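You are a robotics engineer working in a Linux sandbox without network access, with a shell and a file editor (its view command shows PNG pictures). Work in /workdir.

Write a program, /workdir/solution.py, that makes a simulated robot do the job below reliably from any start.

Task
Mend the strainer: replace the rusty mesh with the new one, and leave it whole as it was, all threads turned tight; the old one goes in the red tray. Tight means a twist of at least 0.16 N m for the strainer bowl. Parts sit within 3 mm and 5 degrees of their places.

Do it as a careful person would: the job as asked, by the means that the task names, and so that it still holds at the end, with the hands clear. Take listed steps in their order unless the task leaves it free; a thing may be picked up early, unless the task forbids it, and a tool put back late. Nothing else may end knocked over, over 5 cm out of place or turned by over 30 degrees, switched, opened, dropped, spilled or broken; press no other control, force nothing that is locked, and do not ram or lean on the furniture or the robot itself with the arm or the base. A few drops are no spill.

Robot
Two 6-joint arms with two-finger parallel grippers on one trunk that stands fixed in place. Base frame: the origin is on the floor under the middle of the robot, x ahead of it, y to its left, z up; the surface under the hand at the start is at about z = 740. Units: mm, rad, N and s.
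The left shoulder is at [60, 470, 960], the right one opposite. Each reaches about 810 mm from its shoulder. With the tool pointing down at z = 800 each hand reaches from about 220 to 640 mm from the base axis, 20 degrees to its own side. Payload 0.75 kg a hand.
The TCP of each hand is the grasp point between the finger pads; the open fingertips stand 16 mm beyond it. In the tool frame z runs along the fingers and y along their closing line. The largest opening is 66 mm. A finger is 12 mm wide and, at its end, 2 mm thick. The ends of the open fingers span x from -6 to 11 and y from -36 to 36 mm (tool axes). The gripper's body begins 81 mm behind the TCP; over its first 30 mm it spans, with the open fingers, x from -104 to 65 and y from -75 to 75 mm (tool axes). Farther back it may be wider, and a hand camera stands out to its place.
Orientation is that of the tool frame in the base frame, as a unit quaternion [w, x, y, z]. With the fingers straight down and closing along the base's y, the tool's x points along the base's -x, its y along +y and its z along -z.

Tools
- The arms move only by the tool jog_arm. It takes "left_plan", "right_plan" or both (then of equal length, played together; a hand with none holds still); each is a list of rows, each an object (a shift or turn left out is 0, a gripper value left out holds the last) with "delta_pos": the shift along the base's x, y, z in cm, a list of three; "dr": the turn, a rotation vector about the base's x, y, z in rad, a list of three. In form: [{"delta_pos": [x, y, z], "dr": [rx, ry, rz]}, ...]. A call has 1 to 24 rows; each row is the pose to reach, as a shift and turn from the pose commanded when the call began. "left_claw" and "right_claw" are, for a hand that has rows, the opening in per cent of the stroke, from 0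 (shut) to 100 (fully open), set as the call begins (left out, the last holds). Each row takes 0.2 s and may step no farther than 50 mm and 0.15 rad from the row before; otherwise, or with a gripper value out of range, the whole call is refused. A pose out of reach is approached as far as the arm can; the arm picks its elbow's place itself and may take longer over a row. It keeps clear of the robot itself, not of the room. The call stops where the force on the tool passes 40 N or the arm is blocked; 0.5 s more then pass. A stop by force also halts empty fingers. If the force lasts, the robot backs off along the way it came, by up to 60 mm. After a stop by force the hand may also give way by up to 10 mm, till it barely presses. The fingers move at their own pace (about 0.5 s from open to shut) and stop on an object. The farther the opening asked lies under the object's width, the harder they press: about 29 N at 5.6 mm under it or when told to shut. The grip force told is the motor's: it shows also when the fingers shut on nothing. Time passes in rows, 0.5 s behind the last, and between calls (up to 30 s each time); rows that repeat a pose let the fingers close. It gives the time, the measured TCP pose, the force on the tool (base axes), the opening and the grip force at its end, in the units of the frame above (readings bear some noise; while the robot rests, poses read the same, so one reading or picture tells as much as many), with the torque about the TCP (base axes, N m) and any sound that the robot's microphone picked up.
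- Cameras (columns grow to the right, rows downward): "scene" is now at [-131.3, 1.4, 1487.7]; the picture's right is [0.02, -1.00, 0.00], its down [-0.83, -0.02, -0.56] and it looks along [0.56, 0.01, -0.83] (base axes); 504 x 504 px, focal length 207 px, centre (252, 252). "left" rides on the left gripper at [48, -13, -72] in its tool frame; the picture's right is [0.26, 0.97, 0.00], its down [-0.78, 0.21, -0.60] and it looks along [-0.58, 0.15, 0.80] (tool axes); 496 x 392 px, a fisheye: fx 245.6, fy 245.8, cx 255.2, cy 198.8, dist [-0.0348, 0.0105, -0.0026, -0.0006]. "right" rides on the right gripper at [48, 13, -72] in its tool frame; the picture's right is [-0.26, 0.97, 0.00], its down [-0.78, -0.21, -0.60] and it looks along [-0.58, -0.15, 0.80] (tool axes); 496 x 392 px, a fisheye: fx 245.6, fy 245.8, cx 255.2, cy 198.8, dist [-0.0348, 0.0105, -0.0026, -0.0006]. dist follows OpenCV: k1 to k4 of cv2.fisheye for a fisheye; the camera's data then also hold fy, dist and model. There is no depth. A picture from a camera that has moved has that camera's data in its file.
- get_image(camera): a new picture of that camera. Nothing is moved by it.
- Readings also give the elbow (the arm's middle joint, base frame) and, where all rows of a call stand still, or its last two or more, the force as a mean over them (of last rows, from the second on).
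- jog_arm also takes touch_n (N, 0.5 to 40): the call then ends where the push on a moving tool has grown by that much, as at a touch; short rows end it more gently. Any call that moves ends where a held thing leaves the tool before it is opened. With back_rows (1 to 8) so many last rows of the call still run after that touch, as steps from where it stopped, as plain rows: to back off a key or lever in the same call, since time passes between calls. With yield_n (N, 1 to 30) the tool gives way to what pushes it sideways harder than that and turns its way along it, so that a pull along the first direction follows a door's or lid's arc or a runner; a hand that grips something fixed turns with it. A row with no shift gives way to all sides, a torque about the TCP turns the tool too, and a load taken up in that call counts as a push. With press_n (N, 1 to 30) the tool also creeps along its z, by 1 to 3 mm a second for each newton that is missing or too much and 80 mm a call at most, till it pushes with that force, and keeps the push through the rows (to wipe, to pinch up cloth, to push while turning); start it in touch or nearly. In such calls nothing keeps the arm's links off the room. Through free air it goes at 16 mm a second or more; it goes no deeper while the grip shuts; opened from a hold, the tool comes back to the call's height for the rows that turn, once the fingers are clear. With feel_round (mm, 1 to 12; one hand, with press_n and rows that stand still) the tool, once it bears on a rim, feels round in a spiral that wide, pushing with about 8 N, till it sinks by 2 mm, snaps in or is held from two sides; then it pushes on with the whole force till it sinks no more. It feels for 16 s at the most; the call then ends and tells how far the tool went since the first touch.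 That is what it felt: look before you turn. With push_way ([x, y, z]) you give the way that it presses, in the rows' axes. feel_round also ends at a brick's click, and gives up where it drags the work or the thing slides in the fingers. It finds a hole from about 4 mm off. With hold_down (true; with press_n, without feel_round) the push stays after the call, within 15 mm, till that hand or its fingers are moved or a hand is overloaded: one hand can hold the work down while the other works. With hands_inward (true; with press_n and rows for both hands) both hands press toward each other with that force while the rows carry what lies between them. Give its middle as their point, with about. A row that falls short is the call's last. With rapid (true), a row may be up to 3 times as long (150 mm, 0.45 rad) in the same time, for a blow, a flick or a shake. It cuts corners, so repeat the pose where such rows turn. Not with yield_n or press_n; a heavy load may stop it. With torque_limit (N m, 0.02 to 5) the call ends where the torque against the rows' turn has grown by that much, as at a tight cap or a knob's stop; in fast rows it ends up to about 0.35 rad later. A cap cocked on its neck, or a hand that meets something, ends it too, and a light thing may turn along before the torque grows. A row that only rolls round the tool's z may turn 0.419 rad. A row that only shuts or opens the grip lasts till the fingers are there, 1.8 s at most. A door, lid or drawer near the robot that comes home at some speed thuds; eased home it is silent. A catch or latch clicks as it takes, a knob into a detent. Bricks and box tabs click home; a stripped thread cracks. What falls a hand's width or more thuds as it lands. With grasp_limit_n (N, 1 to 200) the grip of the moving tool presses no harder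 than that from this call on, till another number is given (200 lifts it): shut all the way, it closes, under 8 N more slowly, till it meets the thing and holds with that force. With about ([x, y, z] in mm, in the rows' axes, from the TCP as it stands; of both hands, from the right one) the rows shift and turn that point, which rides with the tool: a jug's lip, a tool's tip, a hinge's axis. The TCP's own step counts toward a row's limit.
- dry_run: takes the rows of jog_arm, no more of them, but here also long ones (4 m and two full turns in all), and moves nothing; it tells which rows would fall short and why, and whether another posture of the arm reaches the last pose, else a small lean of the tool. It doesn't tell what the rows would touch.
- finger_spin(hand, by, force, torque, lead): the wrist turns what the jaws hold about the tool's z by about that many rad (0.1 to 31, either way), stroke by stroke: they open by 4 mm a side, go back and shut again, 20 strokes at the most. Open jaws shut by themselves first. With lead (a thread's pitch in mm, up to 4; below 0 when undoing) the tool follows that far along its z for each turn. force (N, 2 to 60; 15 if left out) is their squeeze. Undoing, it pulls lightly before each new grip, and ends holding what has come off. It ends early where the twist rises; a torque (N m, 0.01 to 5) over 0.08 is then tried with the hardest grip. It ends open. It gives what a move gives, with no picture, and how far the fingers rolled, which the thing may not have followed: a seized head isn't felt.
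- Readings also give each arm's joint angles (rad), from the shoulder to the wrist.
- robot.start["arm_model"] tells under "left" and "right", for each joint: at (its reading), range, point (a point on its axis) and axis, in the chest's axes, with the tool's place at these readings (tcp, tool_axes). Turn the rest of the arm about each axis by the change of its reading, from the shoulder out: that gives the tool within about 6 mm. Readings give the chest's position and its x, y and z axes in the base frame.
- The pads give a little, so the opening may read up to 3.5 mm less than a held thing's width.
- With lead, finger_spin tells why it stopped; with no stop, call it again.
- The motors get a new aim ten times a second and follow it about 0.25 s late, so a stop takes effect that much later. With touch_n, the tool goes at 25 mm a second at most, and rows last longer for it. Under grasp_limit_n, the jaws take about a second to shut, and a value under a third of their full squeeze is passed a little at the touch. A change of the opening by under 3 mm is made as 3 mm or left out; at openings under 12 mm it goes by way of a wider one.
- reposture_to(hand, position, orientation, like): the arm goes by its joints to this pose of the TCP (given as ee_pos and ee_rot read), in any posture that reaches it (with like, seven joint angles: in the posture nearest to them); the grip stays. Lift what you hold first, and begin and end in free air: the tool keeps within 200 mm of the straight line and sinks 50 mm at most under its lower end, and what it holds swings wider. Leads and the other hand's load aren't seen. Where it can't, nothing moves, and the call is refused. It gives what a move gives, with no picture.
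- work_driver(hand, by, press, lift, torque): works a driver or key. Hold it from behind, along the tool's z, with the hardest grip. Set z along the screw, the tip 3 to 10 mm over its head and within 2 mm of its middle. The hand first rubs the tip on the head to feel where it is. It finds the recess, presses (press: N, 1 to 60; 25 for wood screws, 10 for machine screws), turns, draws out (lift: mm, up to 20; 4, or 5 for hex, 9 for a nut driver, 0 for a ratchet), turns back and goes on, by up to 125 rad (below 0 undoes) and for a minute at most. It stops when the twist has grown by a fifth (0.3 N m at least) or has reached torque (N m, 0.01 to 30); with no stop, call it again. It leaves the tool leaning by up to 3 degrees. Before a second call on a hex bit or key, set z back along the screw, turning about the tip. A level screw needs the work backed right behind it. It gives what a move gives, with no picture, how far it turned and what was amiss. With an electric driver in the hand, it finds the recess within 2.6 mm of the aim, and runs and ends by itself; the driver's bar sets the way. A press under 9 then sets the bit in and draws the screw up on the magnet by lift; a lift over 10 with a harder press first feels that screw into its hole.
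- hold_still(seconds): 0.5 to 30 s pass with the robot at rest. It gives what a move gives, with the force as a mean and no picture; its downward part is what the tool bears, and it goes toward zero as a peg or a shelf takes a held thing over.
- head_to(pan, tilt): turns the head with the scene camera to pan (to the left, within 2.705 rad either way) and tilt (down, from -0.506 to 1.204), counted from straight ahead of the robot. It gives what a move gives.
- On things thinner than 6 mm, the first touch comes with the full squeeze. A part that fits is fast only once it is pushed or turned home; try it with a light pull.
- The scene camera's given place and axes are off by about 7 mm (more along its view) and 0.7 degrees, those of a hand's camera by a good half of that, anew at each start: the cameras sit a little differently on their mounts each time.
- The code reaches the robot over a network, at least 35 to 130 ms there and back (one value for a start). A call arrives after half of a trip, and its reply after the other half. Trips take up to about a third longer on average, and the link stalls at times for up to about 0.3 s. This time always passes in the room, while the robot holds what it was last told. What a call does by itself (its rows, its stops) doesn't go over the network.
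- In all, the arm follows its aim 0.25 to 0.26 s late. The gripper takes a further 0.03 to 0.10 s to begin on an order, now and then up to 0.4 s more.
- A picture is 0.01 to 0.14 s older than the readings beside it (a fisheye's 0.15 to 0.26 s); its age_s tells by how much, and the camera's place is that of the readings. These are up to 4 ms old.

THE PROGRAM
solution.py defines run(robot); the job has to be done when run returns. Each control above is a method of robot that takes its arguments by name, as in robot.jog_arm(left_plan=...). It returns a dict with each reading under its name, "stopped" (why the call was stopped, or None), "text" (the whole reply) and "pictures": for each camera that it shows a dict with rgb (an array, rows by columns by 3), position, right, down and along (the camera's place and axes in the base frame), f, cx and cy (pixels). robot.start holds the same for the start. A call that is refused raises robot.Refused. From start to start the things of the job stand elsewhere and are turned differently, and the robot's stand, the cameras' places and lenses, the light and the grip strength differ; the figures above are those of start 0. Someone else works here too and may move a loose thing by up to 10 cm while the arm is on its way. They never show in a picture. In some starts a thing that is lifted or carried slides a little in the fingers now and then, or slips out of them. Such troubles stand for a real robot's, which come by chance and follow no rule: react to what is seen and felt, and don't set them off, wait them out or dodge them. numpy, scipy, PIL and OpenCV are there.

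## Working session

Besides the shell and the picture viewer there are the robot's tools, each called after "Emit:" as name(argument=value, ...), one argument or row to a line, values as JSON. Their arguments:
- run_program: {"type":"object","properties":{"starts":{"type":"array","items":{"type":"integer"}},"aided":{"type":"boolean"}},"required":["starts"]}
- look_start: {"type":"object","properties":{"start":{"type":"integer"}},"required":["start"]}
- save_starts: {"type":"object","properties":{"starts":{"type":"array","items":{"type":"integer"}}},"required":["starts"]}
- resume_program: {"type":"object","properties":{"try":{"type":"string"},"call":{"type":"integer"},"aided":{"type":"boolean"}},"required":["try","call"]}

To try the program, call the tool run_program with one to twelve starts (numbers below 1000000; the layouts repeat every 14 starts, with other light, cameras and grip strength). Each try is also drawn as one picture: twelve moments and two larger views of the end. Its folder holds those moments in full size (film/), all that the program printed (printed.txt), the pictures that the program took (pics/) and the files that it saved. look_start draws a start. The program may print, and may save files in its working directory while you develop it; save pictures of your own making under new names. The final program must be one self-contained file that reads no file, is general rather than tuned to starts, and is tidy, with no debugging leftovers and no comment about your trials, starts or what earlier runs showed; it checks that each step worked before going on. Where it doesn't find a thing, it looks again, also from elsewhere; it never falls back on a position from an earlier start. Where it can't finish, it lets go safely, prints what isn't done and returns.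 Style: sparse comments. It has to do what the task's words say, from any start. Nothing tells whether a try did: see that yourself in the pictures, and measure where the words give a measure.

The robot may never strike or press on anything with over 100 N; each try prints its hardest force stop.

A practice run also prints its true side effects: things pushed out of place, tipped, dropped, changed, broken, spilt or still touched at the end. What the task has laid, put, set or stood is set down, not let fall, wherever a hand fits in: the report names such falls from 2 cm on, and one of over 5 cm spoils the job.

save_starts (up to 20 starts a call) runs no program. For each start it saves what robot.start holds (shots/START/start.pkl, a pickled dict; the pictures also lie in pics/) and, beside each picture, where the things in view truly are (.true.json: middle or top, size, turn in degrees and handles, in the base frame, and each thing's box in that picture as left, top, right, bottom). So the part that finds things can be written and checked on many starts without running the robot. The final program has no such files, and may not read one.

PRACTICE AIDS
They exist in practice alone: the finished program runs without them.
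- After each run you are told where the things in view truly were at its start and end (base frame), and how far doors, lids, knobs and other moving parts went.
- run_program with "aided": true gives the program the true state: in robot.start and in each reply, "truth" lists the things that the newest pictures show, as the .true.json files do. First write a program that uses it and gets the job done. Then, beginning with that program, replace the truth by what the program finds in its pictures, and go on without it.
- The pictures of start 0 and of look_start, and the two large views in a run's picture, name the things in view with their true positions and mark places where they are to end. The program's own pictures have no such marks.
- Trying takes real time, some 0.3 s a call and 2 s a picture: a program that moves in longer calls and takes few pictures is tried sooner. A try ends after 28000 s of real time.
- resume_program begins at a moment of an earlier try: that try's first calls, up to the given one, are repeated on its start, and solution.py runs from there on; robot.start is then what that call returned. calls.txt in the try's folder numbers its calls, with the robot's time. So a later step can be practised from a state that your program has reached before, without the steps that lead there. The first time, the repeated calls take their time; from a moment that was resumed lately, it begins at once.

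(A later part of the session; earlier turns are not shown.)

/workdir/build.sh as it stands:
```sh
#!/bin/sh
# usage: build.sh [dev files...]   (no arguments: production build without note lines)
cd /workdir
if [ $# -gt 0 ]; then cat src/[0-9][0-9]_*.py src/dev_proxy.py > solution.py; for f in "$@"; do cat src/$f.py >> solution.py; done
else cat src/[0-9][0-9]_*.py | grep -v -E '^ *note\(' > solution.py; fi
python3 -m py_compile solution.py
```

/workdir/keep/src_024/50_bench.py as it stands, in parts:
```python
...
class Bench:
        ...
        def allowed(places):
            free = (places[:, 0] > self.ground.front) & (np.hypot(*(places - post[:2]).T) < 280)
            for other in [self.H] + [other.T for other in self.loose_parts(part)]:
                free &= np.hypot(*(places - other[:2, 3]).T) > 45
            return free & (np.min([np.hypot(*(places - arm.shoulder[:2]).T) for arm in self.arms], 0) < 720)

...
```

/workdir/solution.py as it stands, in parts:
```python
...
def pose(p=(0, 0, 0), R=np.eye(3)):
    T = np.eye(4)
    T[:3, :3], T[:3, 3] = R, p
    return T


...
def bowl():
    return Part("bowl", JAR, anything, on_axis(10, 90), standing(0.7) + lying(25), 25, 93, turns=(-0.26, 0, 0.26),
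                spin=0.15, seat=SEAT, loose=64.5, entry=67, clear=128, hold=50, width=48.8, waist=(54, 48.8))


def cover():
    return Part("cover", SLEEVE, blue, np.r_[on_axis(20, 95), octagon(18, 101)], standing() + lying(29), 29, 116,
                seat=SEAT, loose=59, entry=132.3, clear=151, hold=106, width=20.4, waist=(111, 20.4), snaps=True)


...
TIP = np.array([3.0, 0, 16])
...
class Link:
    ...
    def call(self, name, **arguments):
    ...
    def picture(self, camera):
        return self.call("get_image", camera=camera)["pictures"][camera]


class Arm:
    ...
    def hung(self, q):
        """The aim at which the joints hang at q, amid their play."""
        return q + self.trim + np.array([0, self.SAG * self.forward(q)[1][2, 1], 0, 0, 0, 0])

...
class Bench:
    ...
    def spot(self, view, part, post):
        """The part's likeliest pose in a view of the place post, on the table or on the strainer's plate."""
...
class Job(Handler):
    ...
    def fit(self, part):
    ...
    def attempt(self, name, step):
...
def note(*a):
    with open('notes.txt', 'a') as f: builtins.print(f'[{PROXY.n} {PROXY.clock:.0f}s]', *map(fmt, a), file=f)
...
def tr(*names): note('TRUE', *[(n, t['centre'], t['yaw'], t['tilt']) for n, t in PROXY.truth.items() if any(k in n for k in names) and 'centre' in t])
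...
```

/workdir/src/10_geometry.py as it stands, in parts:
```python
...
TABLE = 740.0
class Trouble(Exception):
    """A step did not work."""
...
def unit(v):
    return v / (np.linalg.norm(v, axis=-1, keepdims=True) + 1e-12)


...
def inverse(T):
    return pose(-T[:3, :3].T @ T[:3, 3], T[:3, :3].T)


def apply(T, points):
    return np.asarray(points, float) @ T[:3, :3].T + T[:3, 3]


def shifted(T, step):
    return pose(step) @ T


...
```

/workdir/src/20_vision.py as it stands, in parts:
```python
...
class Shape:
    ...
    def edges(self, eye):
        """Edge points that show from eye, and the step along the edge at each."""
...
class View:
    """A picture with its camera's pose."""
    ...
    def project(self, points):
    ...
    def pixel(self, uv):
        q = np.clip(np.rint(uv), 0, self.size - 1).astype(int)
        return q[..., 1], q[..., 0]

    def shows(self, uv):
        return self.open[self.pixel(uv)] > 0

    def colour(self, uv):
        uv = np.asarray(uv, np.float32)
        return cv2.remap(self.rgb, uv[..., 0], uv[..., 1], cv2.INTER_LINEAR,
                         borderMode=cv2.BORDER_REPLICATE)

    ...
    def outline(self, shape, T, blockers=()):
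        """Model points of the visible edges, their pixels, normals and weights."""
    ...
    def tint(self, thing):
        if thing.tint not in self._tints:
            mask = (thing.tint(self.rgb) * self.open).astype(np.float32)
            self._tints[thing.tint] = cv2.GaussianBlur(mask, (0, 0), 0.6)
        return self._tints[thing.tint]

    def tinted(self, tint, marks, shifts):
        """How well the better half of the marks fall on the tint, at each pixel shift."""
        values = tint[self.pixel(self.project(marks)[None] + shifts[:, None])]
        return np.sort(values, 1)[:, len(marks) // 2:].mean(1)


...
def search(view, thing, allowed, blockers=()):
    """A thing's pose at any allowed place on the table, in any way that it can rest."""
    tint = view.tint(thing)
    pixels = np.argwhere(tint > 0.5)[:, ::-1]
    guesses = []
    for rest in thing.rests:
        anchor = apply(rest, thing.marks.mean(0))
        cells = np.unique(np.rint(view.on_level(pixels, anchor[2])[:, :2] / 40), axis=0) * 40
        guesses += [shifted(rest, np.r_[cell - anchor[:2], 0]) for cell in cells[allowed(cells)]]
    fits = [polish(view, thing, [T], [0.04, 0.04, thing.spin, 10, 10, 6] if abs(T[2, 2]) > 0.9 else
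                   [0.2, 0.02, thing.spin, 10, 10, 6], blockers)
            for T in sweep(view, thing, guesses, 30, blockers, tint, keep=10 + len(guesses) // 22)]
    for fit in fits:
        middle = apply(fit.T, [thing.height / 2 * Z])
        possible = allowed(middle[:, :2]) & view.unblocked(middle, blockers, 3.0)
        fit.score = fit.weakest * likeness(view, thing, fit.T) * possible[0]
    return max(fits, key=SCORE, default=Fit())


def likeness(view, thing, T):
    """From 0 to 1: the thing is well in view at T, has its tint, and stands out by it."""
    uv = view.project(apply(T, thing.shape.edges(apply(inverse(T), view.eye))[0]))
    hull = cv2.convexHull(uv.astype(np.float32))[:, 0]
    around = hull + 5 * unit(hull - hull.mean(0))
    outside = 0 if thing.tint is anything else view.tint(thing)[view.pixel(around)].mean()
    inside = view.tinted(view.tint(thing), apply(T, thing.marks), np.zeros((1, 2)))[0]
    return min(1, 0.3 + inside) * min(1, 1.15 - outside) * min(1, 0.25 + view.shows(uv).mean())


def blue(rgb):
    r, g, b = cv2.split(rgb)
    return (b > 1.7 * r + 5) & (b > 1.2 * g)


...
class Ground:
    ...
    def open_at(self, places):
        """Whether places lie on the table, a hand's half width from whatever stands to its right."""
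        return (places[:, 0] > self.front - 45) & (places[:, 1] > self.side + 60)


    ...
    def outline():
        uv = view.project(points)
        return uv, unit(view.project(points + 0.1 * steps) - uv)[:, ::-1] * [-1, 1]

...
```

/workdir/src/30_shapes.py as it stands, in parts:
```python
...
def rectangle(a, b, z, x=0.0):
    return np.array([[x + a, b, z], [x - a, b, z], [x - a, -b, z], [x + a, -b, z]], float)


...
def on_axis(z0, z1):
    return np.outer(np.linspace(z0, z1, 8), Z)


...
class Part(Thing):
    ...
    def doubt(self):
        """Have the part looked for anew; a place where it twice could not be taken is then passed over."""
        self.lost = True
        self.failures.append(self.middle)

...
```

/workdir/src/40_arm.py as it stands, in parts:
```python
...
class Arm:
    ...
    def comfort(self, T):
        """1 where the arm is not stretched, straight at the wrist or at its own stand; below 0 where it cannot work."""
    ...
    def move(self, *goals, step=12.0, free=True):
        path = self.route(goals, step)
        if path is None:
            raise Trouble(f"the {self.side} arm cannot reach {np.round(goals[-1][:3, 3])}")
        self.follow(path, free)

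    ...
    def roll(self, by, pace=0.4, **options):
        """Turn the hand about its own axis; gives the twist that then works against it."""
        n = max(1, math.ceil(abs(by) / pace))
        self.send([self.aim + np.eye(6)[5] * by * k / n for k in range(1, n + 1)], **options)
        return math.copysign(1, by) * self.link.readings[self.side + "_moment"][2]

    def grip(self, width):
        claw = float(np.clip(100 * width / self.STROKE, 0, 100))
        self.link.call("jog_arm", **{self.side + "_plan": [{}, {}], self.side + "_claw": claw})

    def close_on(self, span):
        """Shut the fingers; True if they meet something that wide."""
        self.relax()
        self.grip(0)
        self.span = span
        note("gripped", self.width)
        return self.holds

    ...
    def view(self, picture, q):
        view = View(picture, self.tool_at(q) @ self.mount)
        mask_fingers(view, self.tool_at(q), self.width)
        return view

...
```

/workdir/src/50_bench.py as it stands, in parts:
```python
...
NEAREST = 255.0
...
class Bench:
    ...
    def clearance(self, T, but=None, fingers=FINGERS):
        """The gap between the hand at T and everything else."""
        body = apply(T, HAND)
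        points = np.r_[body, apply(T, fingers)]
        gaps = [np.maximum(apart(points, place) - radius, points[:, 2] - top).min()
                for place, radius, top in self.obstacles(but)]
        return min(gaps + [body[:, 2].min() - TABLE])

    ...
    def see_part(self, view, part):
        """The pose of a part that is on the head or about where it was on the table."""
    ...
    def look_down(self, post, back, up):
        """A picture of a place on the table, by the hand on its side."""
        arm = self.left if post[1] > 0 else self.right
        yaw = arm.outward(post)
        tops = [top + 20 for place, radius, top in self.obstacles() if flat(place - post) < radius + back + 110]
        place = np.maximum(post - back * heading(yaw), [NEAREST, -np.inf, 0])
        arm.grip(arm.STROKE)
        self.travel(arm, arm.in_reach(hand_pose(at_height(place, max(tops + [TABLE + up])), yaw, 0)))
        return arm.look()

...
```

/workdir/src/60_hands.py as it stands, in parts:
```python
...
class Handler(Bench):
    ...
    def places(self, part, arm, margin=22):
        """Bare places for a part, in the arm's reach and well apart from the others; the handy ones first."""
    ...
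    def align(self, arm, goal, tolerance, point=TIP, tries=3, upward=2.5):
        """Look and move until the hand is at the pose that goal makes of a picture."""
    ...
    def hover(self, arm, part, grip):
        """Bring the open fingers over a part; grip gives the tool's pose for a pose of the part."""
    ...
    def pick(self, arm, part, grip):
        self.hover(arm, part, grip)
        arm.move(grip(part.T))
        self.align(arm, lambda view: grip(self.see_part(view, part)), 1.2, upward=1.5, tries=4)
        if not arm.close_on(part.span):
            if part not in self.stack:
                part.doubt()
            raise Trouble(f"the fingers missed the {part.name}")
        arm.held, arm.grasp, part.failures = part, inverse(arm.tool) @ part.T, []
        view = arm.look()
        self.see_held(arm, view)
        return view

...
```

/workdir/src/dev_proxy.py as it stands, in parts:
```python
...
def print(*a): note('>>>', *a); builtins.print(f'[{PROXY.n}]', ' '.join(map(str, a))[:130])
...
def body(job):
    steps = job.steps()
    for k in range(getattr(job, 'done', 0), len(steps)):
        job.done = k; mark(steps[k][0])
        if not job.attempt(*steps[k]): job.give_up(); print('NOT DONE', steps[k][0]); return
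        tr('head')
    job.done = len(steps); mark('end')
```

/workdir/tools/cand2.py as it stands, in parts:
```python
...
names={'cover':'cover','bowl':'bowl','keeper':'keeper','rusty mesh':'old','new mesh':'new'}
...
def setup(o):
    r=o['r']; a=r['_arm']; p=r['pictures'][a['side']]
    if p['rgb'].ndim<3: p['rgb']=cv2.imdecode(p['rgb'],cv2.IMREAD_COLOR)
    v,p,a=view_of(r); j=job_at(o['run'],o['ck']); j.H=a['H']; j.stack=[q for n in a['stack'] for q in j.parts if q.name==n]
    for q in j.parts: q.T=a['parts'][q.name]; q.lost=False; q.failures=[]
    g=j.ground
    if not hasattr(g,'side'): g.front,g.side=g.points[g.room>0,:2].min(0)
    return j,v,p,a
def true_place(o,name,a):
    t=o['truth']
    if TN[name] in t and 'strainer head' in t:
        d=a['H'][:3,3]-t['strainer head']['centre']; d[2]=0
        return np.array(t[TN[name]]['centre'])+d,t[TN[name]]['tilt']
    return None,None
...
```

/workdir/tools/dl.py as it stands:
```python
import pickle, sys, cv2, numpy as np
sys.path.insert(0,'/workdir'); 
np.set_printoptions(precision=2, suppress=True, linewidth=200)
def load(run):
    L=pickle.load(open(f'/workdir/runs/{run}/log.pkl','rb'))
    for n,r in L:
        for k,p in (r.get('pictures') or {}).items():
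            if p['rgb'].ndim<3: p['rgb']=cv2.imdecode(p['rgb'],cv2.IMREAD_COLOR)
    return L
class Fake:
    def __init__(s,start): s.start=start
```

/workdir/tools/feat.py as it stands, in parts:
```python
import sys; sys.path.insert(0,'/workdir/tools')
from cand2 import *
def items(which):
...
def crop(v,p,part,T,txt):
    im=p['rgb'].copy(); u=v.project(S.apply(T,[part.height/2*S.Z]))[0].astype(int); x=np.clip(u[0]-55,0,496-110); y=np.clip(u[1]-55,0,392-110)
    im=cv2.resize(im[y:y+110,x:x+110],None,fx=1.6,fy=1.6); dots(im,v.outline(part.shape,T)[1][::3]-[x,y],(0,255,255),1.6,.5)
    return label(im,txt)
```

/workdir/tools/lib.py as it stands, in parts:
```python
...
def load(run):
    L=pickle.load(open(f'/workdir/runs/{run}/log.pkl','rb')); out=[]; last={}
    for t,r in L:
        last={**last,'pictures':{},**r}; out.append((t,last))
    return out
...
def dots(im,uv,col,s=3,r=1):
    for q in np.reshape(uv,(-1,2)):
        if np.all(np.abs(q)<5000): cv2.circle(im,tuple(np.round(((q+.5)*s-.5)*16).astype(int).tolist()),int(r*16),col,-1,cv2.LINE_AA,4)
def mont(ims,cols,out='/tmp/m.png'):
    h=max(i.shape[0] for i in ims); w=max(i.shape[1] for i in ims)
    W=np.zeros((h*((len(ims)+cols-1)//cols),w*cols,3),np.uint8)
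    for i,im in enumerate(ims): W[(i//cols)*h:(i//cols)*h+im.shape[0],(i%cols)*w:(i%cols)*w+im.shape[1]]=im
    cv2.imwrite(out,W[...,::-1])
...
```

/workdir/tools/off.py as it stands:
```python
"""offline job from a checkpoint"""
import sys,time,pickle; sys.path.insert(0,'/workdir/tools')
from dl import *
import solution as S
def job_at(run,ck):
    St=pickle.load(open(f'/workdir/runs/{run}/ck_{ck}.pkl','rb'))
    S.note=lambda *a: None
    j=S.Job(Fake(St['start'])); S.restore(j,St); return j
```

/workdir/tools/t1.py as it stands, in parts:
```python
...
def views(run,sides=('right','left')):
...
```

View /tmp/m.png

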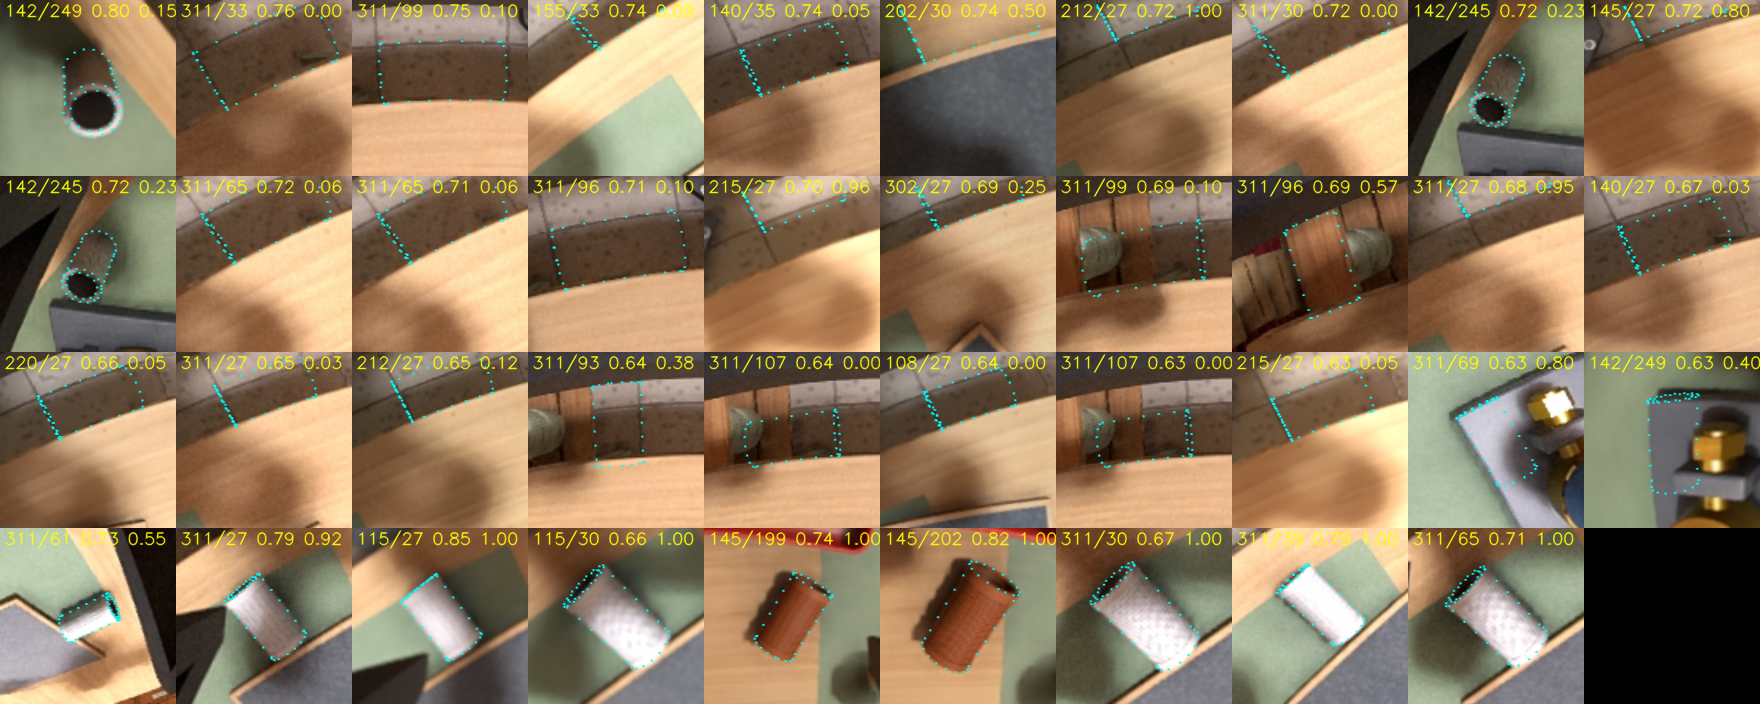

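```bash
cd /workdir && grep -E "search bowl" runs/035_start208/notes.txt | sort -k NF -t' ' | awk '$NF>0.5' | head -8 | cut -c1-130; cat > /tmp/t.py <<'E'
import sys; sys.path.insert(0,'/workdir/tools')
from feat import *
def ring(v,part,T):
    uv=v.project(S.apply(T,part.shape.edges(S.apply(S.inverse(T),v.eye))[0]))
    hull=cv2.convexHull(uv.astype(np.float32))[:,0]; h=np.r_[hull,hull[:1]]; s=np.r_[0,np.cumsum(np.linalg.norm(np.diff(h,axis=0),axis=1))]
    t=np.linspace(0,s[-1],41)[:-1]; b=np.c_[np.interp(t,s,h[:,0]),np.interp(t,s,h[:,1])]; c=b.mean(0)
    return b,c
rows=[]
for o,j,v,p,part,cs in items(''):
    for lab,s,T in cs:
        b,c=ring(v,part,T); n=S.unit(b-c); F=[]
        for a,w in ((3.5,6),(3.5,8),(4.5,8)):
            out=b+a*n; ins=b-a*n; ok=v.shows(out)&v.shows(ins)
            d=np.abs(np.log(v.colour(out[None])[0]+15)-np.log(v.colour(ins[None])[0]+15)).max(1)
            d=np.where(ok,np.minimum(d,.3),.2); F.append(np.convolve(np.r_[d,d],np.ones(w)/w,'valid').min())
        knob=v.colour(v.project(S.apply(T,S.on_axis(83,92)))[None])[0].max(1); around=v.colour((b+6*n)[None])[0].max(1)
        F.append((np.median(knob)+15)/(np.percentile(around,70)+15))
        rows.append((o['name'][:3]+'LU'[int(abs(T[2,2])>.9)],lab,s,*F,o['run'][-3:],o['i'],S.apply(T,part.height/2*S.Z)[0]-j.ground.front,crop(v,p,part,T,'%s/%d %.2f %.2f'%(o['run'][-3:],o['i'],s,F[0]))))
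pickle.dump(rows,open('/tmp/rows.pkl','wb')); np.set_printoptions(precision=2)
for nm in ('newL','newU','rusL','rusU','bowL','bowU'):
  for lab in (1,0):
    R=np.array([r[2:7]+r[9:10] for r in rows if r[0]==nm and r[1]==lab and (lab or r[2]>.5)])
    if len(R): print(nm,lab,len(R),*np.percentile(R,[0,10,50] if lab else [50,90,100],axis=0).T)
F=sorted([r for r in rows if r[1]==0 and r[0][0]=='b'],key=lambda r:-r[2])[:10]; P=sorted([r for r in rows if r[1]==1 and r[0][0]=='b'],key=lambda r:r[2])[:30]
mont([r[-1] for r in F+P],10)
E
python3 /tmp/t.py
```

```text
newL 1 7 [0.66 0.66 0.73] [0.19 0.2  0.26] [0.2  0.21 0.27] [0.19 0.22 0.27] [0.19 0.56 0.92] [61.94 62.19 64.96]
newL 0 247 [0.54 0.63 0.76] [0.07 0.15 0.3 ] [0.09 0.17 0.3 ] [0.11 0.19 0.29] [0.67 1.18 2.02] [ 76.03 431.49 476.98]
newU 1 91 [0.53 0.7  0.81] [0.06 0.09 0.21] [0.06 0.11 0.22] [0.07 0.12 0.23] [0.38 0.91 1.05] [ 28.67  35.82 153.72]
newU 0 6 [0.65 0.76 0.8 ] [0.14 0.17 0.2 ] [0.16 0.19 0.2 ] [0.17 0.19 0.2 ] [0.77 0.96 1.  ] [18.44 50.4  50.83]
rusL 1 2 [0.74 0.74 0.78] [0.26 0.26 0.28] [0.27 0.27 0.28] [0.3 0.3 0.3] [1.06 1.06 1.08] [339.85 339.94 340.33]
rusL 0 4 [0.51 0.52 0.52] [0.07 0.11 0.11] [0.1  0.15 0.16] [0.12 0.16 0.17] [1.12 1.24 1.28] [167.13 361.98 424.66]
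rusU 1 6 [0.68 0.72 0.82] [0.25 0.25 0.3 ] [0.26 0.27 0.3 ] [0.28 0.28 0.3 ] [0.83 0.85 0.98] [148.15 148.73 151.  ]
bowL 1 14 [0.46 0.46 0.63] [0.18 0.19 0.2 ] [0.19 0.19 0.2 ] [0.19 0.2  0.2 ] [0.25 0.27 0.33] [ -7.52 307.51 317.2 ]
bowL 0 17 [0.52 0.55 0.58] [0.06 0.14 0.15] [0.1  0.15 0.19] [0.1  0.16 0.18] [0.99 1.6  1.65] [134.5  428.21 517.26]
bowU 1 9 [0.6  0.69 0.75] [0.2  0.2  0.23] [0.2  0.21 0.25] [0.2  0.2  0.24] [0.39 0.39 0.55] [142.36 142.36 144.51]
bowU 0 5 [0.52 0.55 0.55] [0.13 0.17 0.18] [0.16 0.21 0.21] [0.21 0.22 0.23] [0.44 0.65 0.79] [212.5  217.46 220.73]sort: invalid number at field start: invalid count at start of ‘NF’
```

View /tmp/m.png

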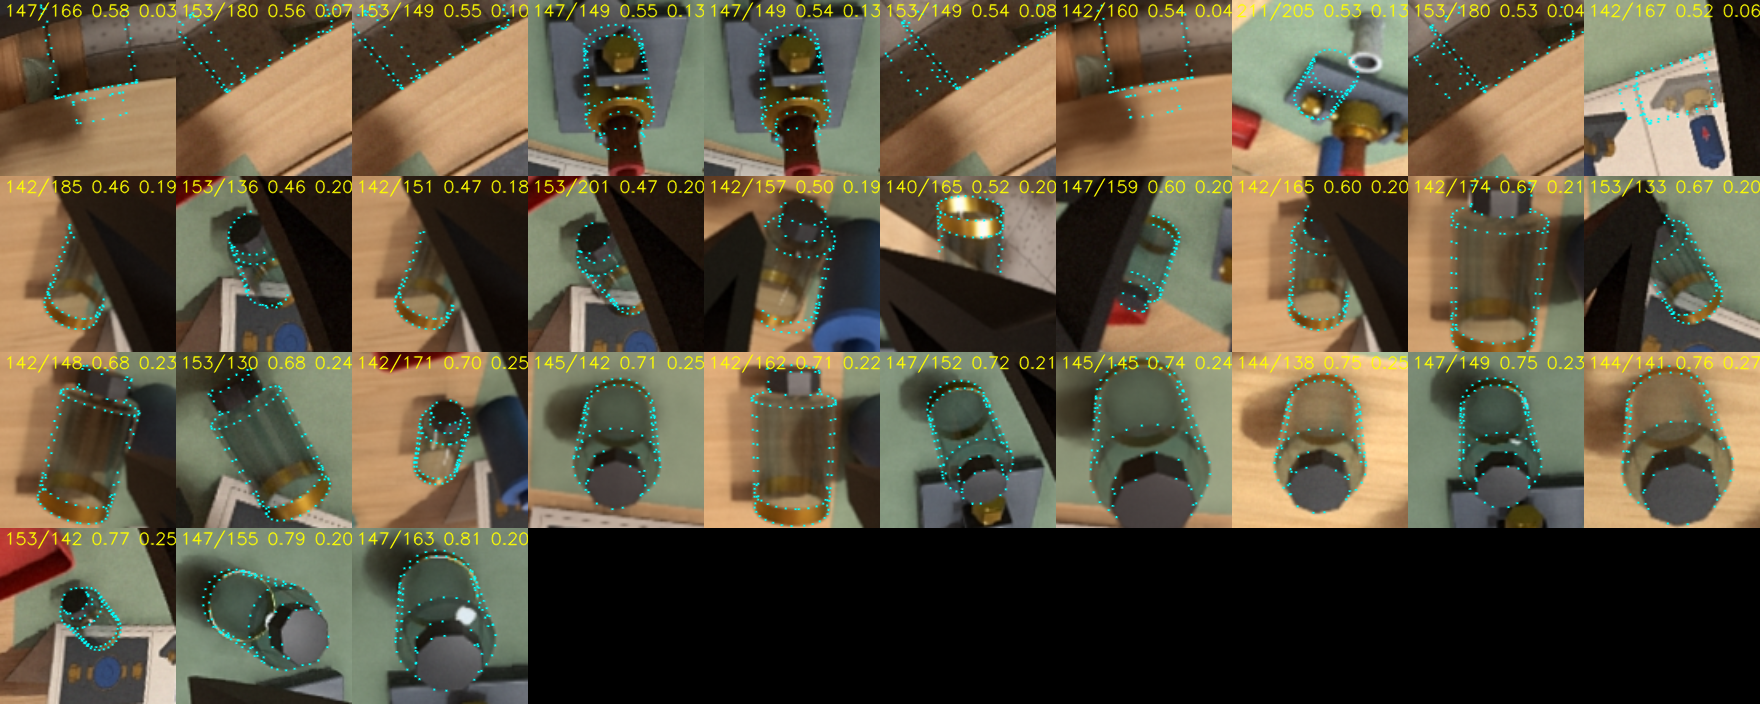

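```bash
cd /workdir && grep -E "search bowl" runs/035_start208/notes.txt | awk '$NF>0.45' | head -6 | cut -c1-130; python3 - <<'E'
import pickle,numpy as np
C=[c for k in (0,1) for c in pickle.load(open(f'/workdir/sets/cand_{k}.pkl','rb')) if '208' in c['run'] and c['name']=='bowl']
for c in C:
    if c['fits']:
        T,s,w=max(c['fits'],key=lambda f:f[2])
        if w>.55: print(c['i'],np.round(T[:3,3]+46*T[:3,2]),np.round(T[:3,2],1),round(w,2))
E
cat tools/plan.py; grep -n "open_at\|ground.side\|ground.front" src/[0-9]*.py
```

```text
[256 402s] search bowl [ 310.1 -198.4  788.4] [ 494.9 -142.2  766. ] [0.9 0.4 0. ] 0.482
[259 415s] search bowl [ 360. -230.  740.] [ 581.  -122.5  758.6] [ 0.2 -1.  -0. ] 0.465
[269 462s] search bowl [360.  60. 740.] [600.9  58.7 763.6] [-0.2 -1.  -0. ] 0.47
[283 528s] search bowl [500. 230. 740.] [429.  477.4 742.3] [-0.1  0.   1. ] 0.469
[289 550s] search bowl [ 310.1 -198.4  788.4] [ 500.6 -142.   763.2] [0.9 0.4 0. ] 0.482
[292 563s] search bowl [ 360. -230.  740.] [ 569.6 -127.9  768.2] [ 0.3 -1.  -0. ] 0.46
256 [ 217. -208.  763.] [ 1. -0.  0.] 0.7
259 [ 216. -208.  764.] [ 1.  0. -0.] 0.74
265 [ 217. -206.  766.] [ 1.  -0.1  0. ] 0.68
289 [ 217. -208.  763.] [ 1. -0.  0.] 0.69
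"""offline test of make_handy planning for fallen parts (no vision, ideal moves)"""
import sys; sys.path.insert(0,'/workdir/tools')
from off import *
import math
real_q=S.Arm.q.fget
S.Arm.q=property(lambda a: a._q if hasattr(a,'_q') else real_q(a))
S.Arm.follow=lambda a,path,free=True: setattr(a,'_q',path[-1])
S.Arm.grip=lambda a,w: None; S.Arm.relax=lambda a: None
LOG=[]
def pick(j,arm,part,grip):
    j.travel(arm,arm.in_reach(S.shifted(grip(part.T),60*S.Z))); arm.move(grip(part.T)); arm.held,arm.grasp,arm.span=part,S.inverse(arm.tool)@part.T,part.span; LOG.append(arm.side[0]+'%.0f'%np.degrees(np.arccos(-arm.grasp[2,2])))
def set_down(j,arm,place,swing):
    part=arm.held; j.travel(arm,j.resting_at(arm,place+35*S.Z,swing)); arm.move(j.resting_at(arm,place,swing)); laid=j.lays(arm); j.release(arm)
    if not laid: part.T=S.pose(place)
    else:
        rest=part.rests[-1]; m=part.middle; T=S.pose(R=S.turn((S.bearing(part.T[:3,2])-S.bearing(rest[:3,2]))*S.Z))@rest; part.T=S.shifted(T,S.at_height(m-S.apply(T,part.height/2*S.Z),0))
S.Handler.pick=pick; S.Handler.set_down=set_down
def pick_fake(j,arm,part,grip): pick(j,arm,part,grip)
rng=np.random.default_rng(int(sys.argv[1])); bad=n=0; import glob
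for run in sorted(glob.glob('/workdir/runs/035_*'))[int(sys.argv[1])%2::2]:
    run=run.split('/')[-1]; cks=sorted(int(f.split('_')[-1][:-4]) for f in glob.glob(f'/workdir/runs/{run}/ck_*')); out=[]
    for t in range(int(sys.argv[2])):
        k=rng.integers(8,12 if len(cks)>11 else 11); j=job_at(run,cks[k]); part=[j.new,j.keeper,j.bowl,j.cover][k-8]; up=rng.random()<.4; p0=part.T[:3,3]
        for _ in range(300):
            p=S.at_height(p0,740)+(rng.uniform(60,100) if up else rng.uniform(30,170))*S.heading(rng.uniform(-3.14,3.14))
            T=S.pose(R=S.turn(rng.uniform(-3,3)*S.Z))@part.rests[0 if up else -1]; part.T=S.shifted(T,S.at_height(p-S.apply(T,part.height/2*S.Z),0))
            pts=S.apply(part.T,S.on_axis(0,part.height)); g=np.clip(np.rint((p-j.ground.CORNER)[:2]/5).astype(int),0,[135,279])
            if pts[:,0].min()>max(185,j.ground.front-35) and j.ground.open_at(p[None])[0] and (j.ground.depth[g[0],g[1]]>50 or p[1]>100) and all(np.hypot(*(pts-c)[:,:2].T).min()>r+part.radius-8 for c,r,_ in j.obstacles(part)): break
        LOG.clear(); T0=part.T
        try: j.make_handy(part); j.pick_upright(j.right,part,j.head_places(part)); r=''
        except S.Trouble as e: r=' XX '+str(e)[:40]+' %s d%.0f ax%s'%(np.round(p[:2]),S.flat(p-j.H[:3,3]),np.round(T0[:3,2],1)); bad+=1
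        n+=1
        if r or len(LOG)>3: out.append(part.name[:3]+':'+','.join(LOG)+r)
    print(run,' | '.join(out),flush=True)
print(bad,n)
src/20_vision.py:401:    def open_at(self, places):
src/50_bench.py:250:            fit = self.ground.open_at(places) & (apart(places, post) < 280)
src/60_hands.py:47:        fit = (room > margin) & (depth > 85) & self.ground.open_at(points)
```

```bash
cd /workdir && cat > /tmp/t.py <<'E'
import sys; sys.path.insert(0,'/workdir/tools')
from off import *; from v4 import *
L=load('039_start311'); j=job_at('039_start311',23)
for i in (115,119,123,131):
    r=L[i][1]; j.link.readings.update(r); T=j.right.tool
    b=S.apply(T,S.HAND); f=S.apply(T,S.FINGERS)
    print(i,T[:3,3],T[:3,2],T[:3,0],'F',r['right_ft_force'],'elbow',r['right_elbow'],'hand min',b.min(0),'fing',f.min(0),'comfort %.2f'%j.right.comfort(T)); print('  ',r['stopped'][60:200],r['right_joint angles'])
p=L[4][1]['pictures']['scene']; v=S.View(p); im=cv2.resize(p['rgb'],None,fx=3,fy=3,interpolation=cv2.INTER_CUBIC)
dots(im,v.project(b),(0,255,0),3,1); dots(im,v.project(f),(255,0,0),3,1); dots(im,v.project(j.ground.points[j.ground.room==5]),(0,0,255),3,.6)
mont([im[450:1050,900:1512].copy()],1)
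E
python3 /tmp/t.py
```

```text
115 [ 222.8 -565.5  824.5] [-0.6 -0.  -0.8] [-0.8  0.1  0.6] F [0.7, 1.2, 0.9] elbow [184.0, -511.0, 1237.0] hand min [ 197.2 -652.4  824.6] fing [ 208.1 -612.2  810.1] comfort 1.00
    its limit at 49 N (the readings are from after the stop); the commanded pose is now the measured one [-0.319, 0.246, 0.0, 2.318, -0.202, 1.171, -0.016]
119 [ 223.9 -568.8  824.5] [-0.6 -0.  -0.8] [-0.8  0.1  0.6] F [1.8, 1.7, 0.0] elbow [181.9, -511.8, 1237.1] hand min [ 197.5 -654.   826.7] fing [ 209.8 -615.2  810.2] comfort 1.00
   its limit at 43 N (the readings are from after the stop); the commanded pose is now the measured one [-0.33, 0.241, 0.0, 2.316, -0.206, 1.162, -0.042]
123 [ 218.9 -567.6  831.2] [-0.6  0.  -0.8] [-0.8  0.   0.6] F [1.6, -0.1, -0.1] elbow [179.0, -513.1, 1238.1] hand min [ 196.6 -646.3  834.3] fing [ 206.2 -613.4  819.4] comfort 1.00
   its limit at 40 N (the readings are from after the stop); the commanded pose is now the measured one [-0.342, 0.23, 0.0, 2.313, -0.192, 1.208, -0.148]
131 [ 223.7 -568.   824. ] [-0.6 -0.  -0.8] [-0.8  0.1  0.6] F [3.3, 1.9, 0.4] elbow [183.0, -511.0, 1237.0] hand min [ 197.5 -653.4  825.4] fing [ 209.5 -614.3  809.5] comfort 1.00
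   its limit at 44 N (the readings are from after the stop); the commanded pose is now the measured one [-0.325, 0.243, 0.0, 2.318, -0.209, 1.162, -0.03]
```

View /tmp/m.png

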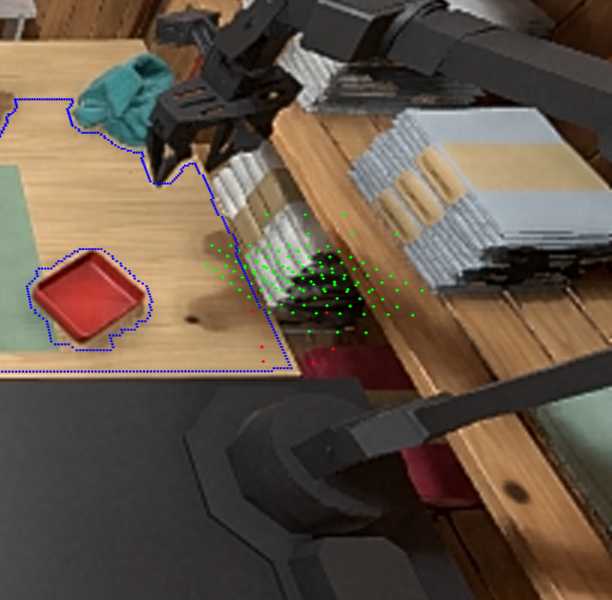

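```bash
cd /workdir && python3 - <<'E'
def sub(f,a,b,n=1):
    s=open(f).read(); assert s.count(a)==n,(f,a,s.count(a)); open(f,'w').write(s.replace(a,b))
B='src/50_bench.py'; J='src/70_job.py'; H='src/60_hands.py'; S='src/30_shapes.py'; V='src/20_vision.py'; A='src/40_arm.py'
sub(V,'''    def open_at(self, places):
        """Whether places lie on the table, a hand's half width from whatever stands to its right."""
        return (places[:, 0] > self.front - 45) & (places[:, 1] > self.side + 60)''',
'''    def open_at(self, places, overhang=0.0):
        """Whether places lie on the table, a hand's half width from whatever stands to its right."""
        return (places[:, 0] > self.front - overhang) & (places[:, 1] > self.side + 60)''')
sub(B,'self.ground.open_at(places) & (apart','self.ground.open_at(places, 0.85 * part.radius) & (apart')
sub(V,'''        guesses += [shifted(rest, np.r_[cell - anchor[:2], 0]) for cell in cells[allowed(cells)]]
''','''        cells = cells[np.any([allowed(cells + corner[:2]) for corner in rectangle(12, 12, 0)], 0)]
        guesses += [shifted(rest, np.r_[cell - anchor[:2], 0]) for cell in cells]
''')
s=open(V).read(); a=s.index('def likeness'); b=s.index('def blue')
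s=s[:a]+'''def contrast(view, hull):
    """The step in colour across the faintest stretch of a closed outline."""
    loop = np.r_[hull, hull[:1]]
    along = np.r_[0, np.cumsum(np.linalg.norm(np.diff(loop, axis=0), axis=1))]
    border = np.stack([np.interp(np.arange(40) * along[-1] / 40, along, side) for side in loop.T], 1)
    pairs = border + np.multiply.outer([-3.5, 3.5], unit(border - border.mean(0)))
    inner, outer = np.log(view.colour(pairs) + 15)
    step = np.where(view.shows(pairs).all(0), np.minimum(np.abs(outer - inner).max(1), 0.3), 0.2)
    return np.mean([np.roll(step, k) for k in range(6)], 0).min()


def likeness(view, thing, T):
    """From 0 to 1: the thing is well in view at T, has its tint, and stands out from what is round it."""
    uv = view.project(apply(T, thing.shape.edges(apply(inverse(T), view.eye))[0]))
    hull = cv2.convexHull(uv.astype(np.float32))[:, 0]
    around = hull + 5 * unit(hull - hull.mean(0))
    inside = view.tinted(view.tint(thing), apply(T, thing.marks), np.zeros((1, 2)))[0]
    if thing.tint is not anything:
        distinct = 1.15 - view.tint(thing)[view.pixel(around)].mean()
    else:
        distinct = (0.85 if T[2, 2] > 0.9 else 0.55) + 2.7 * contrast(view, hull)
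    return min(1, 0.3 + inside) * min(1, distinct) * min(1, 0.25 + view.shows(uv).mean())


'''+s[b:]
open(V,'w').write(s)
sub(B,'return min(gaps + [body[:, 2].min() - TABLE])','return min(*gaps, body[:, 2].min() - TABLE, body[:, 1].min() - self.ground.side + 5)')
sub(B,'[NEAREST, -np.inf, 0]','[NEAREST, self.ground.side + 110, 0]')
sub(H,'''        self.hover(arm, part, grip)
        arm.move(grip(part.T))
        self.align(arm, lambda view: grip(self.see_part(view, part)), 1.2, upward=1.5, tries=4)
        if not arm.close_on(part.span):
            if part not in self.stack:
                part.doubt()
            raise Trouble(f"the fingers missed the {part.name}")
''','''        try:
            self.hover(arm, part, grip)
            arm.move(grip(part.T))
            self.align(arm, lambda view: grip(self.see_part(view, part)), 1.2, upward=1.5, tries=4)
            if not arm.close_on(part.span):
                raise Trouble(f"the fingers missed the {part.name}")
        except Trouble:
            if part not in self.stack:
                part.doubt()
            raise
''')
E
./build.sh none; awk '$1>=325 && $1<=400 {printf "%s:%s:%s ", $1, int($2), substr($4,1,1)}' runs/038_start302/calls.txt; ls runs/039_start302/ck*; grep ===== runs/039_start302/notes.txt
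```

```text
325:528:j 326:528:g 327:541:j 328:543:j 329:543:g 330:555:j 331:556:j 332:557:g 333:570:j 334:573:j 335:575:j 336:575:g 337:588:j 338:591:j 339:591:g 340:604:j 341:606:j 342:606:g 343:618:j 344:620:j 345:620:g 346:632:j 347:633:j 348:633:g 349:644:j 350:647:j 351:650:j 352:650:g 353:662:j 354:663:j 355:663:g 356:676:j 357:679:j 358:679:g 359:691:j 360:694:j 361:696:j 362:696:g 363:709:j 364:712:j 365:714:j 366:714:g 367:726:j 368:728:j 369:728:g 370:741:j 371:744:j 372:744:g 373:754:j 374:755:j 375:756:g 376:764:j 377:767:j 378:767:g 379:775:j 380:777:j 381:777:g 382:788:j 383:790:j 384:794:j 385:794:g 386:795:j 387:795:g 388:797:j 389:797:g 390:800:j 391:800:g 392:801:j 393:806:j 394:807:j 395:809:j 396:809:g 397:821:j 398:823:j 399:823:g 400:835:j runs/039_start302/ck_0.pkl
runs/039_start302/ck_13.pkl
runs/039_start302/ck_144.pkl
runs/039_start302/ck_206.pkl
runs/039_start302/ck_23.pkl
runs/039_start302/ck_237.pkl
runs/039_start302/ck_263.pkl
runs/039_start302/ck_294.pkl
runs/039_start302/ck_4.pkl
runs/039_start302/ck_402.pkl
runs/039_start302/ck_446.pkl
runs/039_start302/ck_453.pkl
runs/039_start302/ck_51.pkl
runs/039_start302/ck_83.pkl
[0 0s] ===== finding the strainer
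[4 7s] ===== sighting it with the left hand
[13 25s] ===== sighting it with the right hand
[23 45s] ===== fetching the new mesh
[51 107s] ===== taking off the cover
[83 152s] ===== taking off the bowl
[144 250s] ===== taking off the keeper
[206 341s] ===== putting the rusty mesh in the tray
[237 380s] ===== putting on the new mesh
[263 410s] ===== pressing on the keeper
[294 448s] ===== screwing on the bowl
[402 572s] ===== pressing on the cover
[446 625s] ===== checking the work
[453 636s] ===== end
```

```bash
cd /workdir && awk '$1>=292 && $1<=326 {printf "%s:%s:%s ", $1, $2, substr($4,1,1)}' runs/038_start302/calls.txt; head -3 runs/038_start302/calls.txt; sed -n 312,318p runs/038_start302/calls.txt
```

```text
292:460.6:j 293:461.8:j 294:463.9:j 295:464.0:g 296:465.3:j 297:468.1:j 298:468.2:g 299:470.1:j 300:470.1:g 301:472.8:j 302:472.9:g 303:474.9:j 304:475.0:g 305:476.6:j 306:476.7:g 307:478.3:j 308:478.4:g 309:479.3:j 310:480.5:j 311:480.6:g 312:483.2:j 313:485.1:j 314:486.5:j 315:488.2:j 316:489.6:j 317:493.6:j 318:496.6:j 319:496.6:g 320:508.0:j 321:509.8:j 322:509.9:g 323:522.4:j 324:525.3:j 325:528.7:j 326:528.8:g 1 2.6 s jog_arm
2 5.8 s jog_arm
3 7.0 s head_to
312 483.2 s jog_arm
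313 485.1 s jog_arm
314 486.5 s jog_arm
315 488.2 s jog_arm
316 489.6 s jog_arm
317 493.6 s jog_arm
318 496.6 s jog_arm
```

```bash
cd /workdir && cat > src/x5.py <<'E'
RESUME = ('039_start302', 294)
plain_body = body
def body(job):
    job.link.readings.update({k: v for k, v in PROXY._r.start.items() if k != 'pictures'})
    a = job.right; a.aim = (a.q + a.hung(a.q)) / 2; job.left.aim = job.left.hung(job.left.q)
    note('cover was', job.cover.T[:3, 3], 'H', job.H[:3, 3], 'width', a.width)
    job.cover.T = pose(job.H[:3, 3] + [531 - 376, -181 + 51, 0])
    job.bowl.T = pose(apply(a.tool, TIP) - 50 * Z); job.bowl.lost = True
    job.link.call('hold_still', seconds=3); job.link.picture('scene'); tr('bowl')
    first = [True]
    def step():
        if first: first.pop(); raise Trouble('slip')
        job.fit(job.bowl)
    note('result', job.attempt('bowl', step)); job.link.picture('scene'); tr('bowl')
E
./build.sh none x5; cp solution.py /tmp/sol_dev.py; cat > tools/retest.py <<'E'
"""re-run spot() on all labelled views. usage: retest.py k n"""
import sys; sys.path.insert(0,'/workdir/tools')
from cand2 import *
cv2.setNumThreads(1); k,n=map(int,sys.argv[1:3]); out=[]
for f in sorted(glob.glob('/workdir/sets/views/*.pkl'))[k::n]:
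    for o in pickle.load(open(f,'rb')):
        j,v,p,a=setup(o); part=getattr(j,names[o['name']]); fit=j.spot(v,part,o['post']); c,tilt=true_place(o,o['name'],a)
        out.append(dict(run=o['run'],i=o['i'],name=o['name'],c=c,tilt=tilt,T=fit.T,mid=S.apply(fit.T,part.height/2*S.Z),s=fit.score,old=o['old'],olds=o['score']))
pickle.dump(out,open(f'/tmp/re_{k}.pkl','wb'))
E
export OMP_NUM_THREADS=1 OPENBLAS_NUM_THREADS=1; nohup python3 tools/retest.py 0 1 > /tmp/re.log 2>&1 &
sleep 5; cat /tmp/re.log
```

```text
(no output)
```

Emit:
resume_program(
  try="038_start302",
  call=313,
  aided=true,
)

```text
start 302: the program ran to its end; ended at 1282 s after 227 calls; force stops 0; side effects: none; picture: runs/040_start302/film.png
truly, at the start (base frame, mm): strainer head middle [377.0, -51.0, 799.0], turned -38.0 degrees; new mesh middle [412.0, 267.0, 774.0], turned 146.0 degrees; strainer cover middle [377.0, -51.0, 856.0], turned -38.0 degrees; scrap top [385.0, -307.0, 744.0], turned -100.0 degrees; red tray middle [385.0, -307.0, 755.0], turned -100.0 degrees; strainer board middle [439.0, 258.0, 744.0], turned -69.0 degrees; leaflet middle [743.0, -2.0, 873.0], turned -82.0 degrees
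truly, at the end (base frame, mm): strainer head middle [376.0, -51.0, 799.0], turned -37.0 degrees; new mesh middle [376.0, -51.0, 824.0], turned 164.0 degrees; mesh keeper middle [376.0, -51.0, 859.0], turned -38.0 degrees; strainer bowl middle [376.0, -51.0, 851.0], turned -107.0 degrees; strainer cover middle [531.0, -181.0, 798.0], turned -59.0 degrees; rusty mesh middle [385.0, -307.0, 770.0], turned -63.0 degrees; scrap top [385.0, -307.0, 744.0], turned -100.0 degrees; strainer board middle [439.0, 258.0, 744.0], turned -69.0 degrees; red tray middle [385.0, -307.0, 755.0], turned -100.0 degrees; purple towel middle [611.0, 519.0, 768.0], its own corners [[577.0, 558.0, 775.0], [549.0, 487.0, 803.0], [700.0, 463.0, 786.0], [702.0, 583.0, 757.0]], 19% lying open; leaflet middle [743.0, -2.0, 873.0], turned -82.0 degrees; green linen box middle [610.0, 520.0, 775.0], turned -90.0 degrees
[296] While bowl: slip.
[340] While bowl: the bowl is nowhere in sight.
[390] While bowl: the bowl is nowhere in sight.
```

```bash
cd /workdir && grep -v -E "\] (align|down|head|rel|work)" runs/040_start302/notes.txt | sed 's/search bowl//' | cut -c1-110 | awk '!($NF<0.4 && $NF>=0 && NF>9)' | head -70
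```

```text
[296 489s] TRUE (strainer bowl (472.0 145.0 770.0) -28 101)
[296 489s] >>> While bowl: slip.
[305 514s]  [340.  60. 740.] [355.1 -13.2 759. ] [0. 0. 1.] 0.496
[313 552s]  [340. 230. 740.] [473.2 188.7 761.3] [ 0.3 -1.  -0. ] 0.489
[316 568s]  [520.  60. 740.] [491.8 108.4 765.2] [-0.3  0.9 -0. ] 0.551
[319 584s]  [476.9 152.4 764.3] [490.3 115.2 759.1] [-0.3  0.9 -0. ] 0.492
[323 602s]  [520. -70. 740.] [349.4  -4.4 765.4] [-0.6 -0.8 -0. ] 0.406
[334 650s]  [ 520. -230.  740.] [377.7 -92.2 762.8] [0. 0. 1.] 0.471
[337 664s]  [ 340. -400.  740.] [ 392.5 -299.   758.1] [-0.2 -1.  -0. ] 0.481
[340 677s] >>> While bowl: the bowl is nowhere in sight.
[357 744s]  [475.8 100.5 740. ] [470.6 188.9 751.8] [ 0.3 -0.9 -0. ] 0.61
[360 758s]  [486.4 145.2 751.7] [462.9 185.  758.1] [ 0.4 -0.9  0. ] 0.434
[363 774s]  [295.8 270.5 740. ] [477.4 183.3 759.5] [ 0.3 -1.  -0. ] 0.528
[366 787s]  [490.3 138.6 758.8] [461.9 186.6 759.9] [ 0.4 -0.9  0. ] 0.443
[370 806s]  [475.8 -29.5 740. ] [346.4  -1.4 764. ] [-0.6 -0.8 -0. ] 0.515
[377 841s]  [475.8 270.5 740. ] [639.  203.8 767. ] [-0. -1.  0.] 0.416
[384 873s]  [ 475.8 -189.5  740. ] [ 365.6 -236.1  770.2] [-0.2 -1.   0. ] 0.402
[387 889s]  [ 295.8 -359.5  740. ] [ 391.8 -294.1  757.8] [-0.1 -1.  -0. ] 0.44
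[390 902s]  [ 475.8 -359.5  740. ] [ 354.4 -283.6  755.2] [-0.2 -1.  -0. ] 0.448
[390 902s] >>> While bowl: the bowl is nowhere in sight.
[395 922s]  [295.1  19.6 925.2] [468.6 190.3 768.3] [ 0.3 -1.  -0. ] 0.566
[398 936s]  [480.4 145.3 768. ] [491.4 110.6 760.3] [-0.3  0.9  0. ] 0.469
[401 952s]  [345.2   0.2 740. ] [468.1 192.  766.6] [ 0.3 -1.  -0. ] 0.561
[404 967s]  [480.7 147.2 766.2] [463.4 184.9 758.1] [ 0.4 -0.9  0. ] 0.462
[407 982s]  [345.2 170.2 740. ] [469.8 193.3 766.5] [ 0.2 -1.  -0. ] 0.581
[410 997s]  [479.6 147.8 766.5] [457.2 198.3 768.5] [ 0.3 -0.9  0. ] 0.541
[413 1011s]  [473.5 154.7 769.8] [465.4 184.3 762.8] [ 0.3 -0.9  0. ] 0.585
[417 1030s]  [ 345.2 -129.8  740. ] [359.2 -76.8 756.4] [-0.  0.  1.] 0.474
[421 1049s]  [525.2   0.2 740. ] [462.1 192.8 768. ] [ 0.3 -0.9 -0. ] 0.562
[424 1065s]  [477.5 148.9 768. ] [467.3 186.  759. ] [ 0.3 -1.  -0. ] 0.459
[427 1080s]  [525.2 170.2 740. ] [344.3  16.6 740.6] [-0.1  0.   1. ] 0.435
[431 1098s]  [ 525.2 -129.8  740. ] [ 424.  -242.5  773.6] [-0.2 -1.   0. ] 0.414
[434 1114s]  [ 345.2 -289.8  740. ] [ 395.3 -291.3  757. ] [-0.2 -1.  -0. ] 0.418
[437 1129s]  [ 525.2 -289.8  740. ] [ 426.7 -353.   763.3] [-1.   0.2  0. ] 0.409
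[443 1159s]  [ 525.2 -459.8  740. ] [ 415.3 -286.7  777.7] [-0.2 -1.  -0. ] 0.428
[443 1159s] erect bowl left 1.97 (0 0 0)
[447 1176s] bowl [457.  192.7 781.2] [ 22.  -51.6 -11.9] 0.669 0.589
[449 1178s] bowl [457.1 192.9 781. ] [ 22.1 -51.5 -11.8] 0.688 0.605
[451 1181s] bowl [457.1 193.  781.4] [ 22.2 -51.5 -11.9] 0.715 0.629
[453 1182s] bowl [457.1 193.1 781.6] [ 22.2 -51.5 -11.9] 0.693 0.628
[455 1185s] gripped 48.3
[456 1185s] held [56.2 -0.1 -1.5] [-56.    0.1  12. ] 0.705
[457 1187s] park [470.  80. 740.] 1.6 0.75 True
[460 1195s] held [56.1  0.  -1.4] [-56.1   0.   11.9] 0.672
[462 1198s] held [56.1  0.7 -0.8] [-56.1   0.3  11.7] 0.638
[469 1208s] bowl [446.1  29.2 771.2] [37.9 42.9 -2.9] 0.657 0.645
[469 1208s] erect bowl left 2.32 (0.62 0 -0.28)
[472 1213s] bowl [448.4  30.6 766.8] [36.5 44.2 -0.6] 0.705 0.696
[474 1215s] bowl [448.5  30.8 766.3] [36.3 44.3  0.3] 0.688 0.654
[476 1218s] bowl [448.   31.3 766.5] [37.  43.8 -0.4] 0.597 0.547
[478 1220s] bowl [448.   31.3 766.3] [37.  43.7 -0.4] 0.599 0.53
[480 1221s] bowl [448.2  31.4 766.6] [36.9 43.8 -0.4] 0.631 0.576
[482 1224s] gripped 49
[483 1224s] held [46.8 -0.2 43.9] [-47.    0.  -32.8] 0.608
[484 1227s] park [470.  80. 740.] 0.7 0.75 False
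[487 1236s] held [47.  -0.2 43.9] [-46.7  -0.  -33.1] 0.7
[495 1248s] bowl [464.7  82.2 741. ] [-0.3 -0.1 57.3] 0.667 0.621
[495 1248s] grip bowl 0.538 0.49 0
[499 1258s] bowl [465.7  78.6 739.5] [-0.2  0.2 57.3] 0.75 0.712
[501 1260s] bowl [464.4  78.6 739.7] [ 0.6  0.4 57.3] 0.745 0.686
[503 1262s] bowl [464.3  77.5 739.9] [ 0.2  0.5 57.3] 0.667 0.584
[505 1264s] gripped 48.3
[506 1264s] held [25.6 -0.  61.2] [-26.7   0.1 -50.7] 0.644
[510 1270s] held [25.3 -0.  61.3] [-26.6   0.2 -50.7] 0.65
[512 1272s] held [25.3 -0.  61.4] [-26.6   0.2 -50.7] 0.654
[514 1275s] held [25.6 -0.1 61.3] [-26.7   0.2 -50.7] 0.672
[516 1277s] held [27.5  0.1 60.1] [-28.6   0.  -49.6] 0.676
[520 1282s] result True
```

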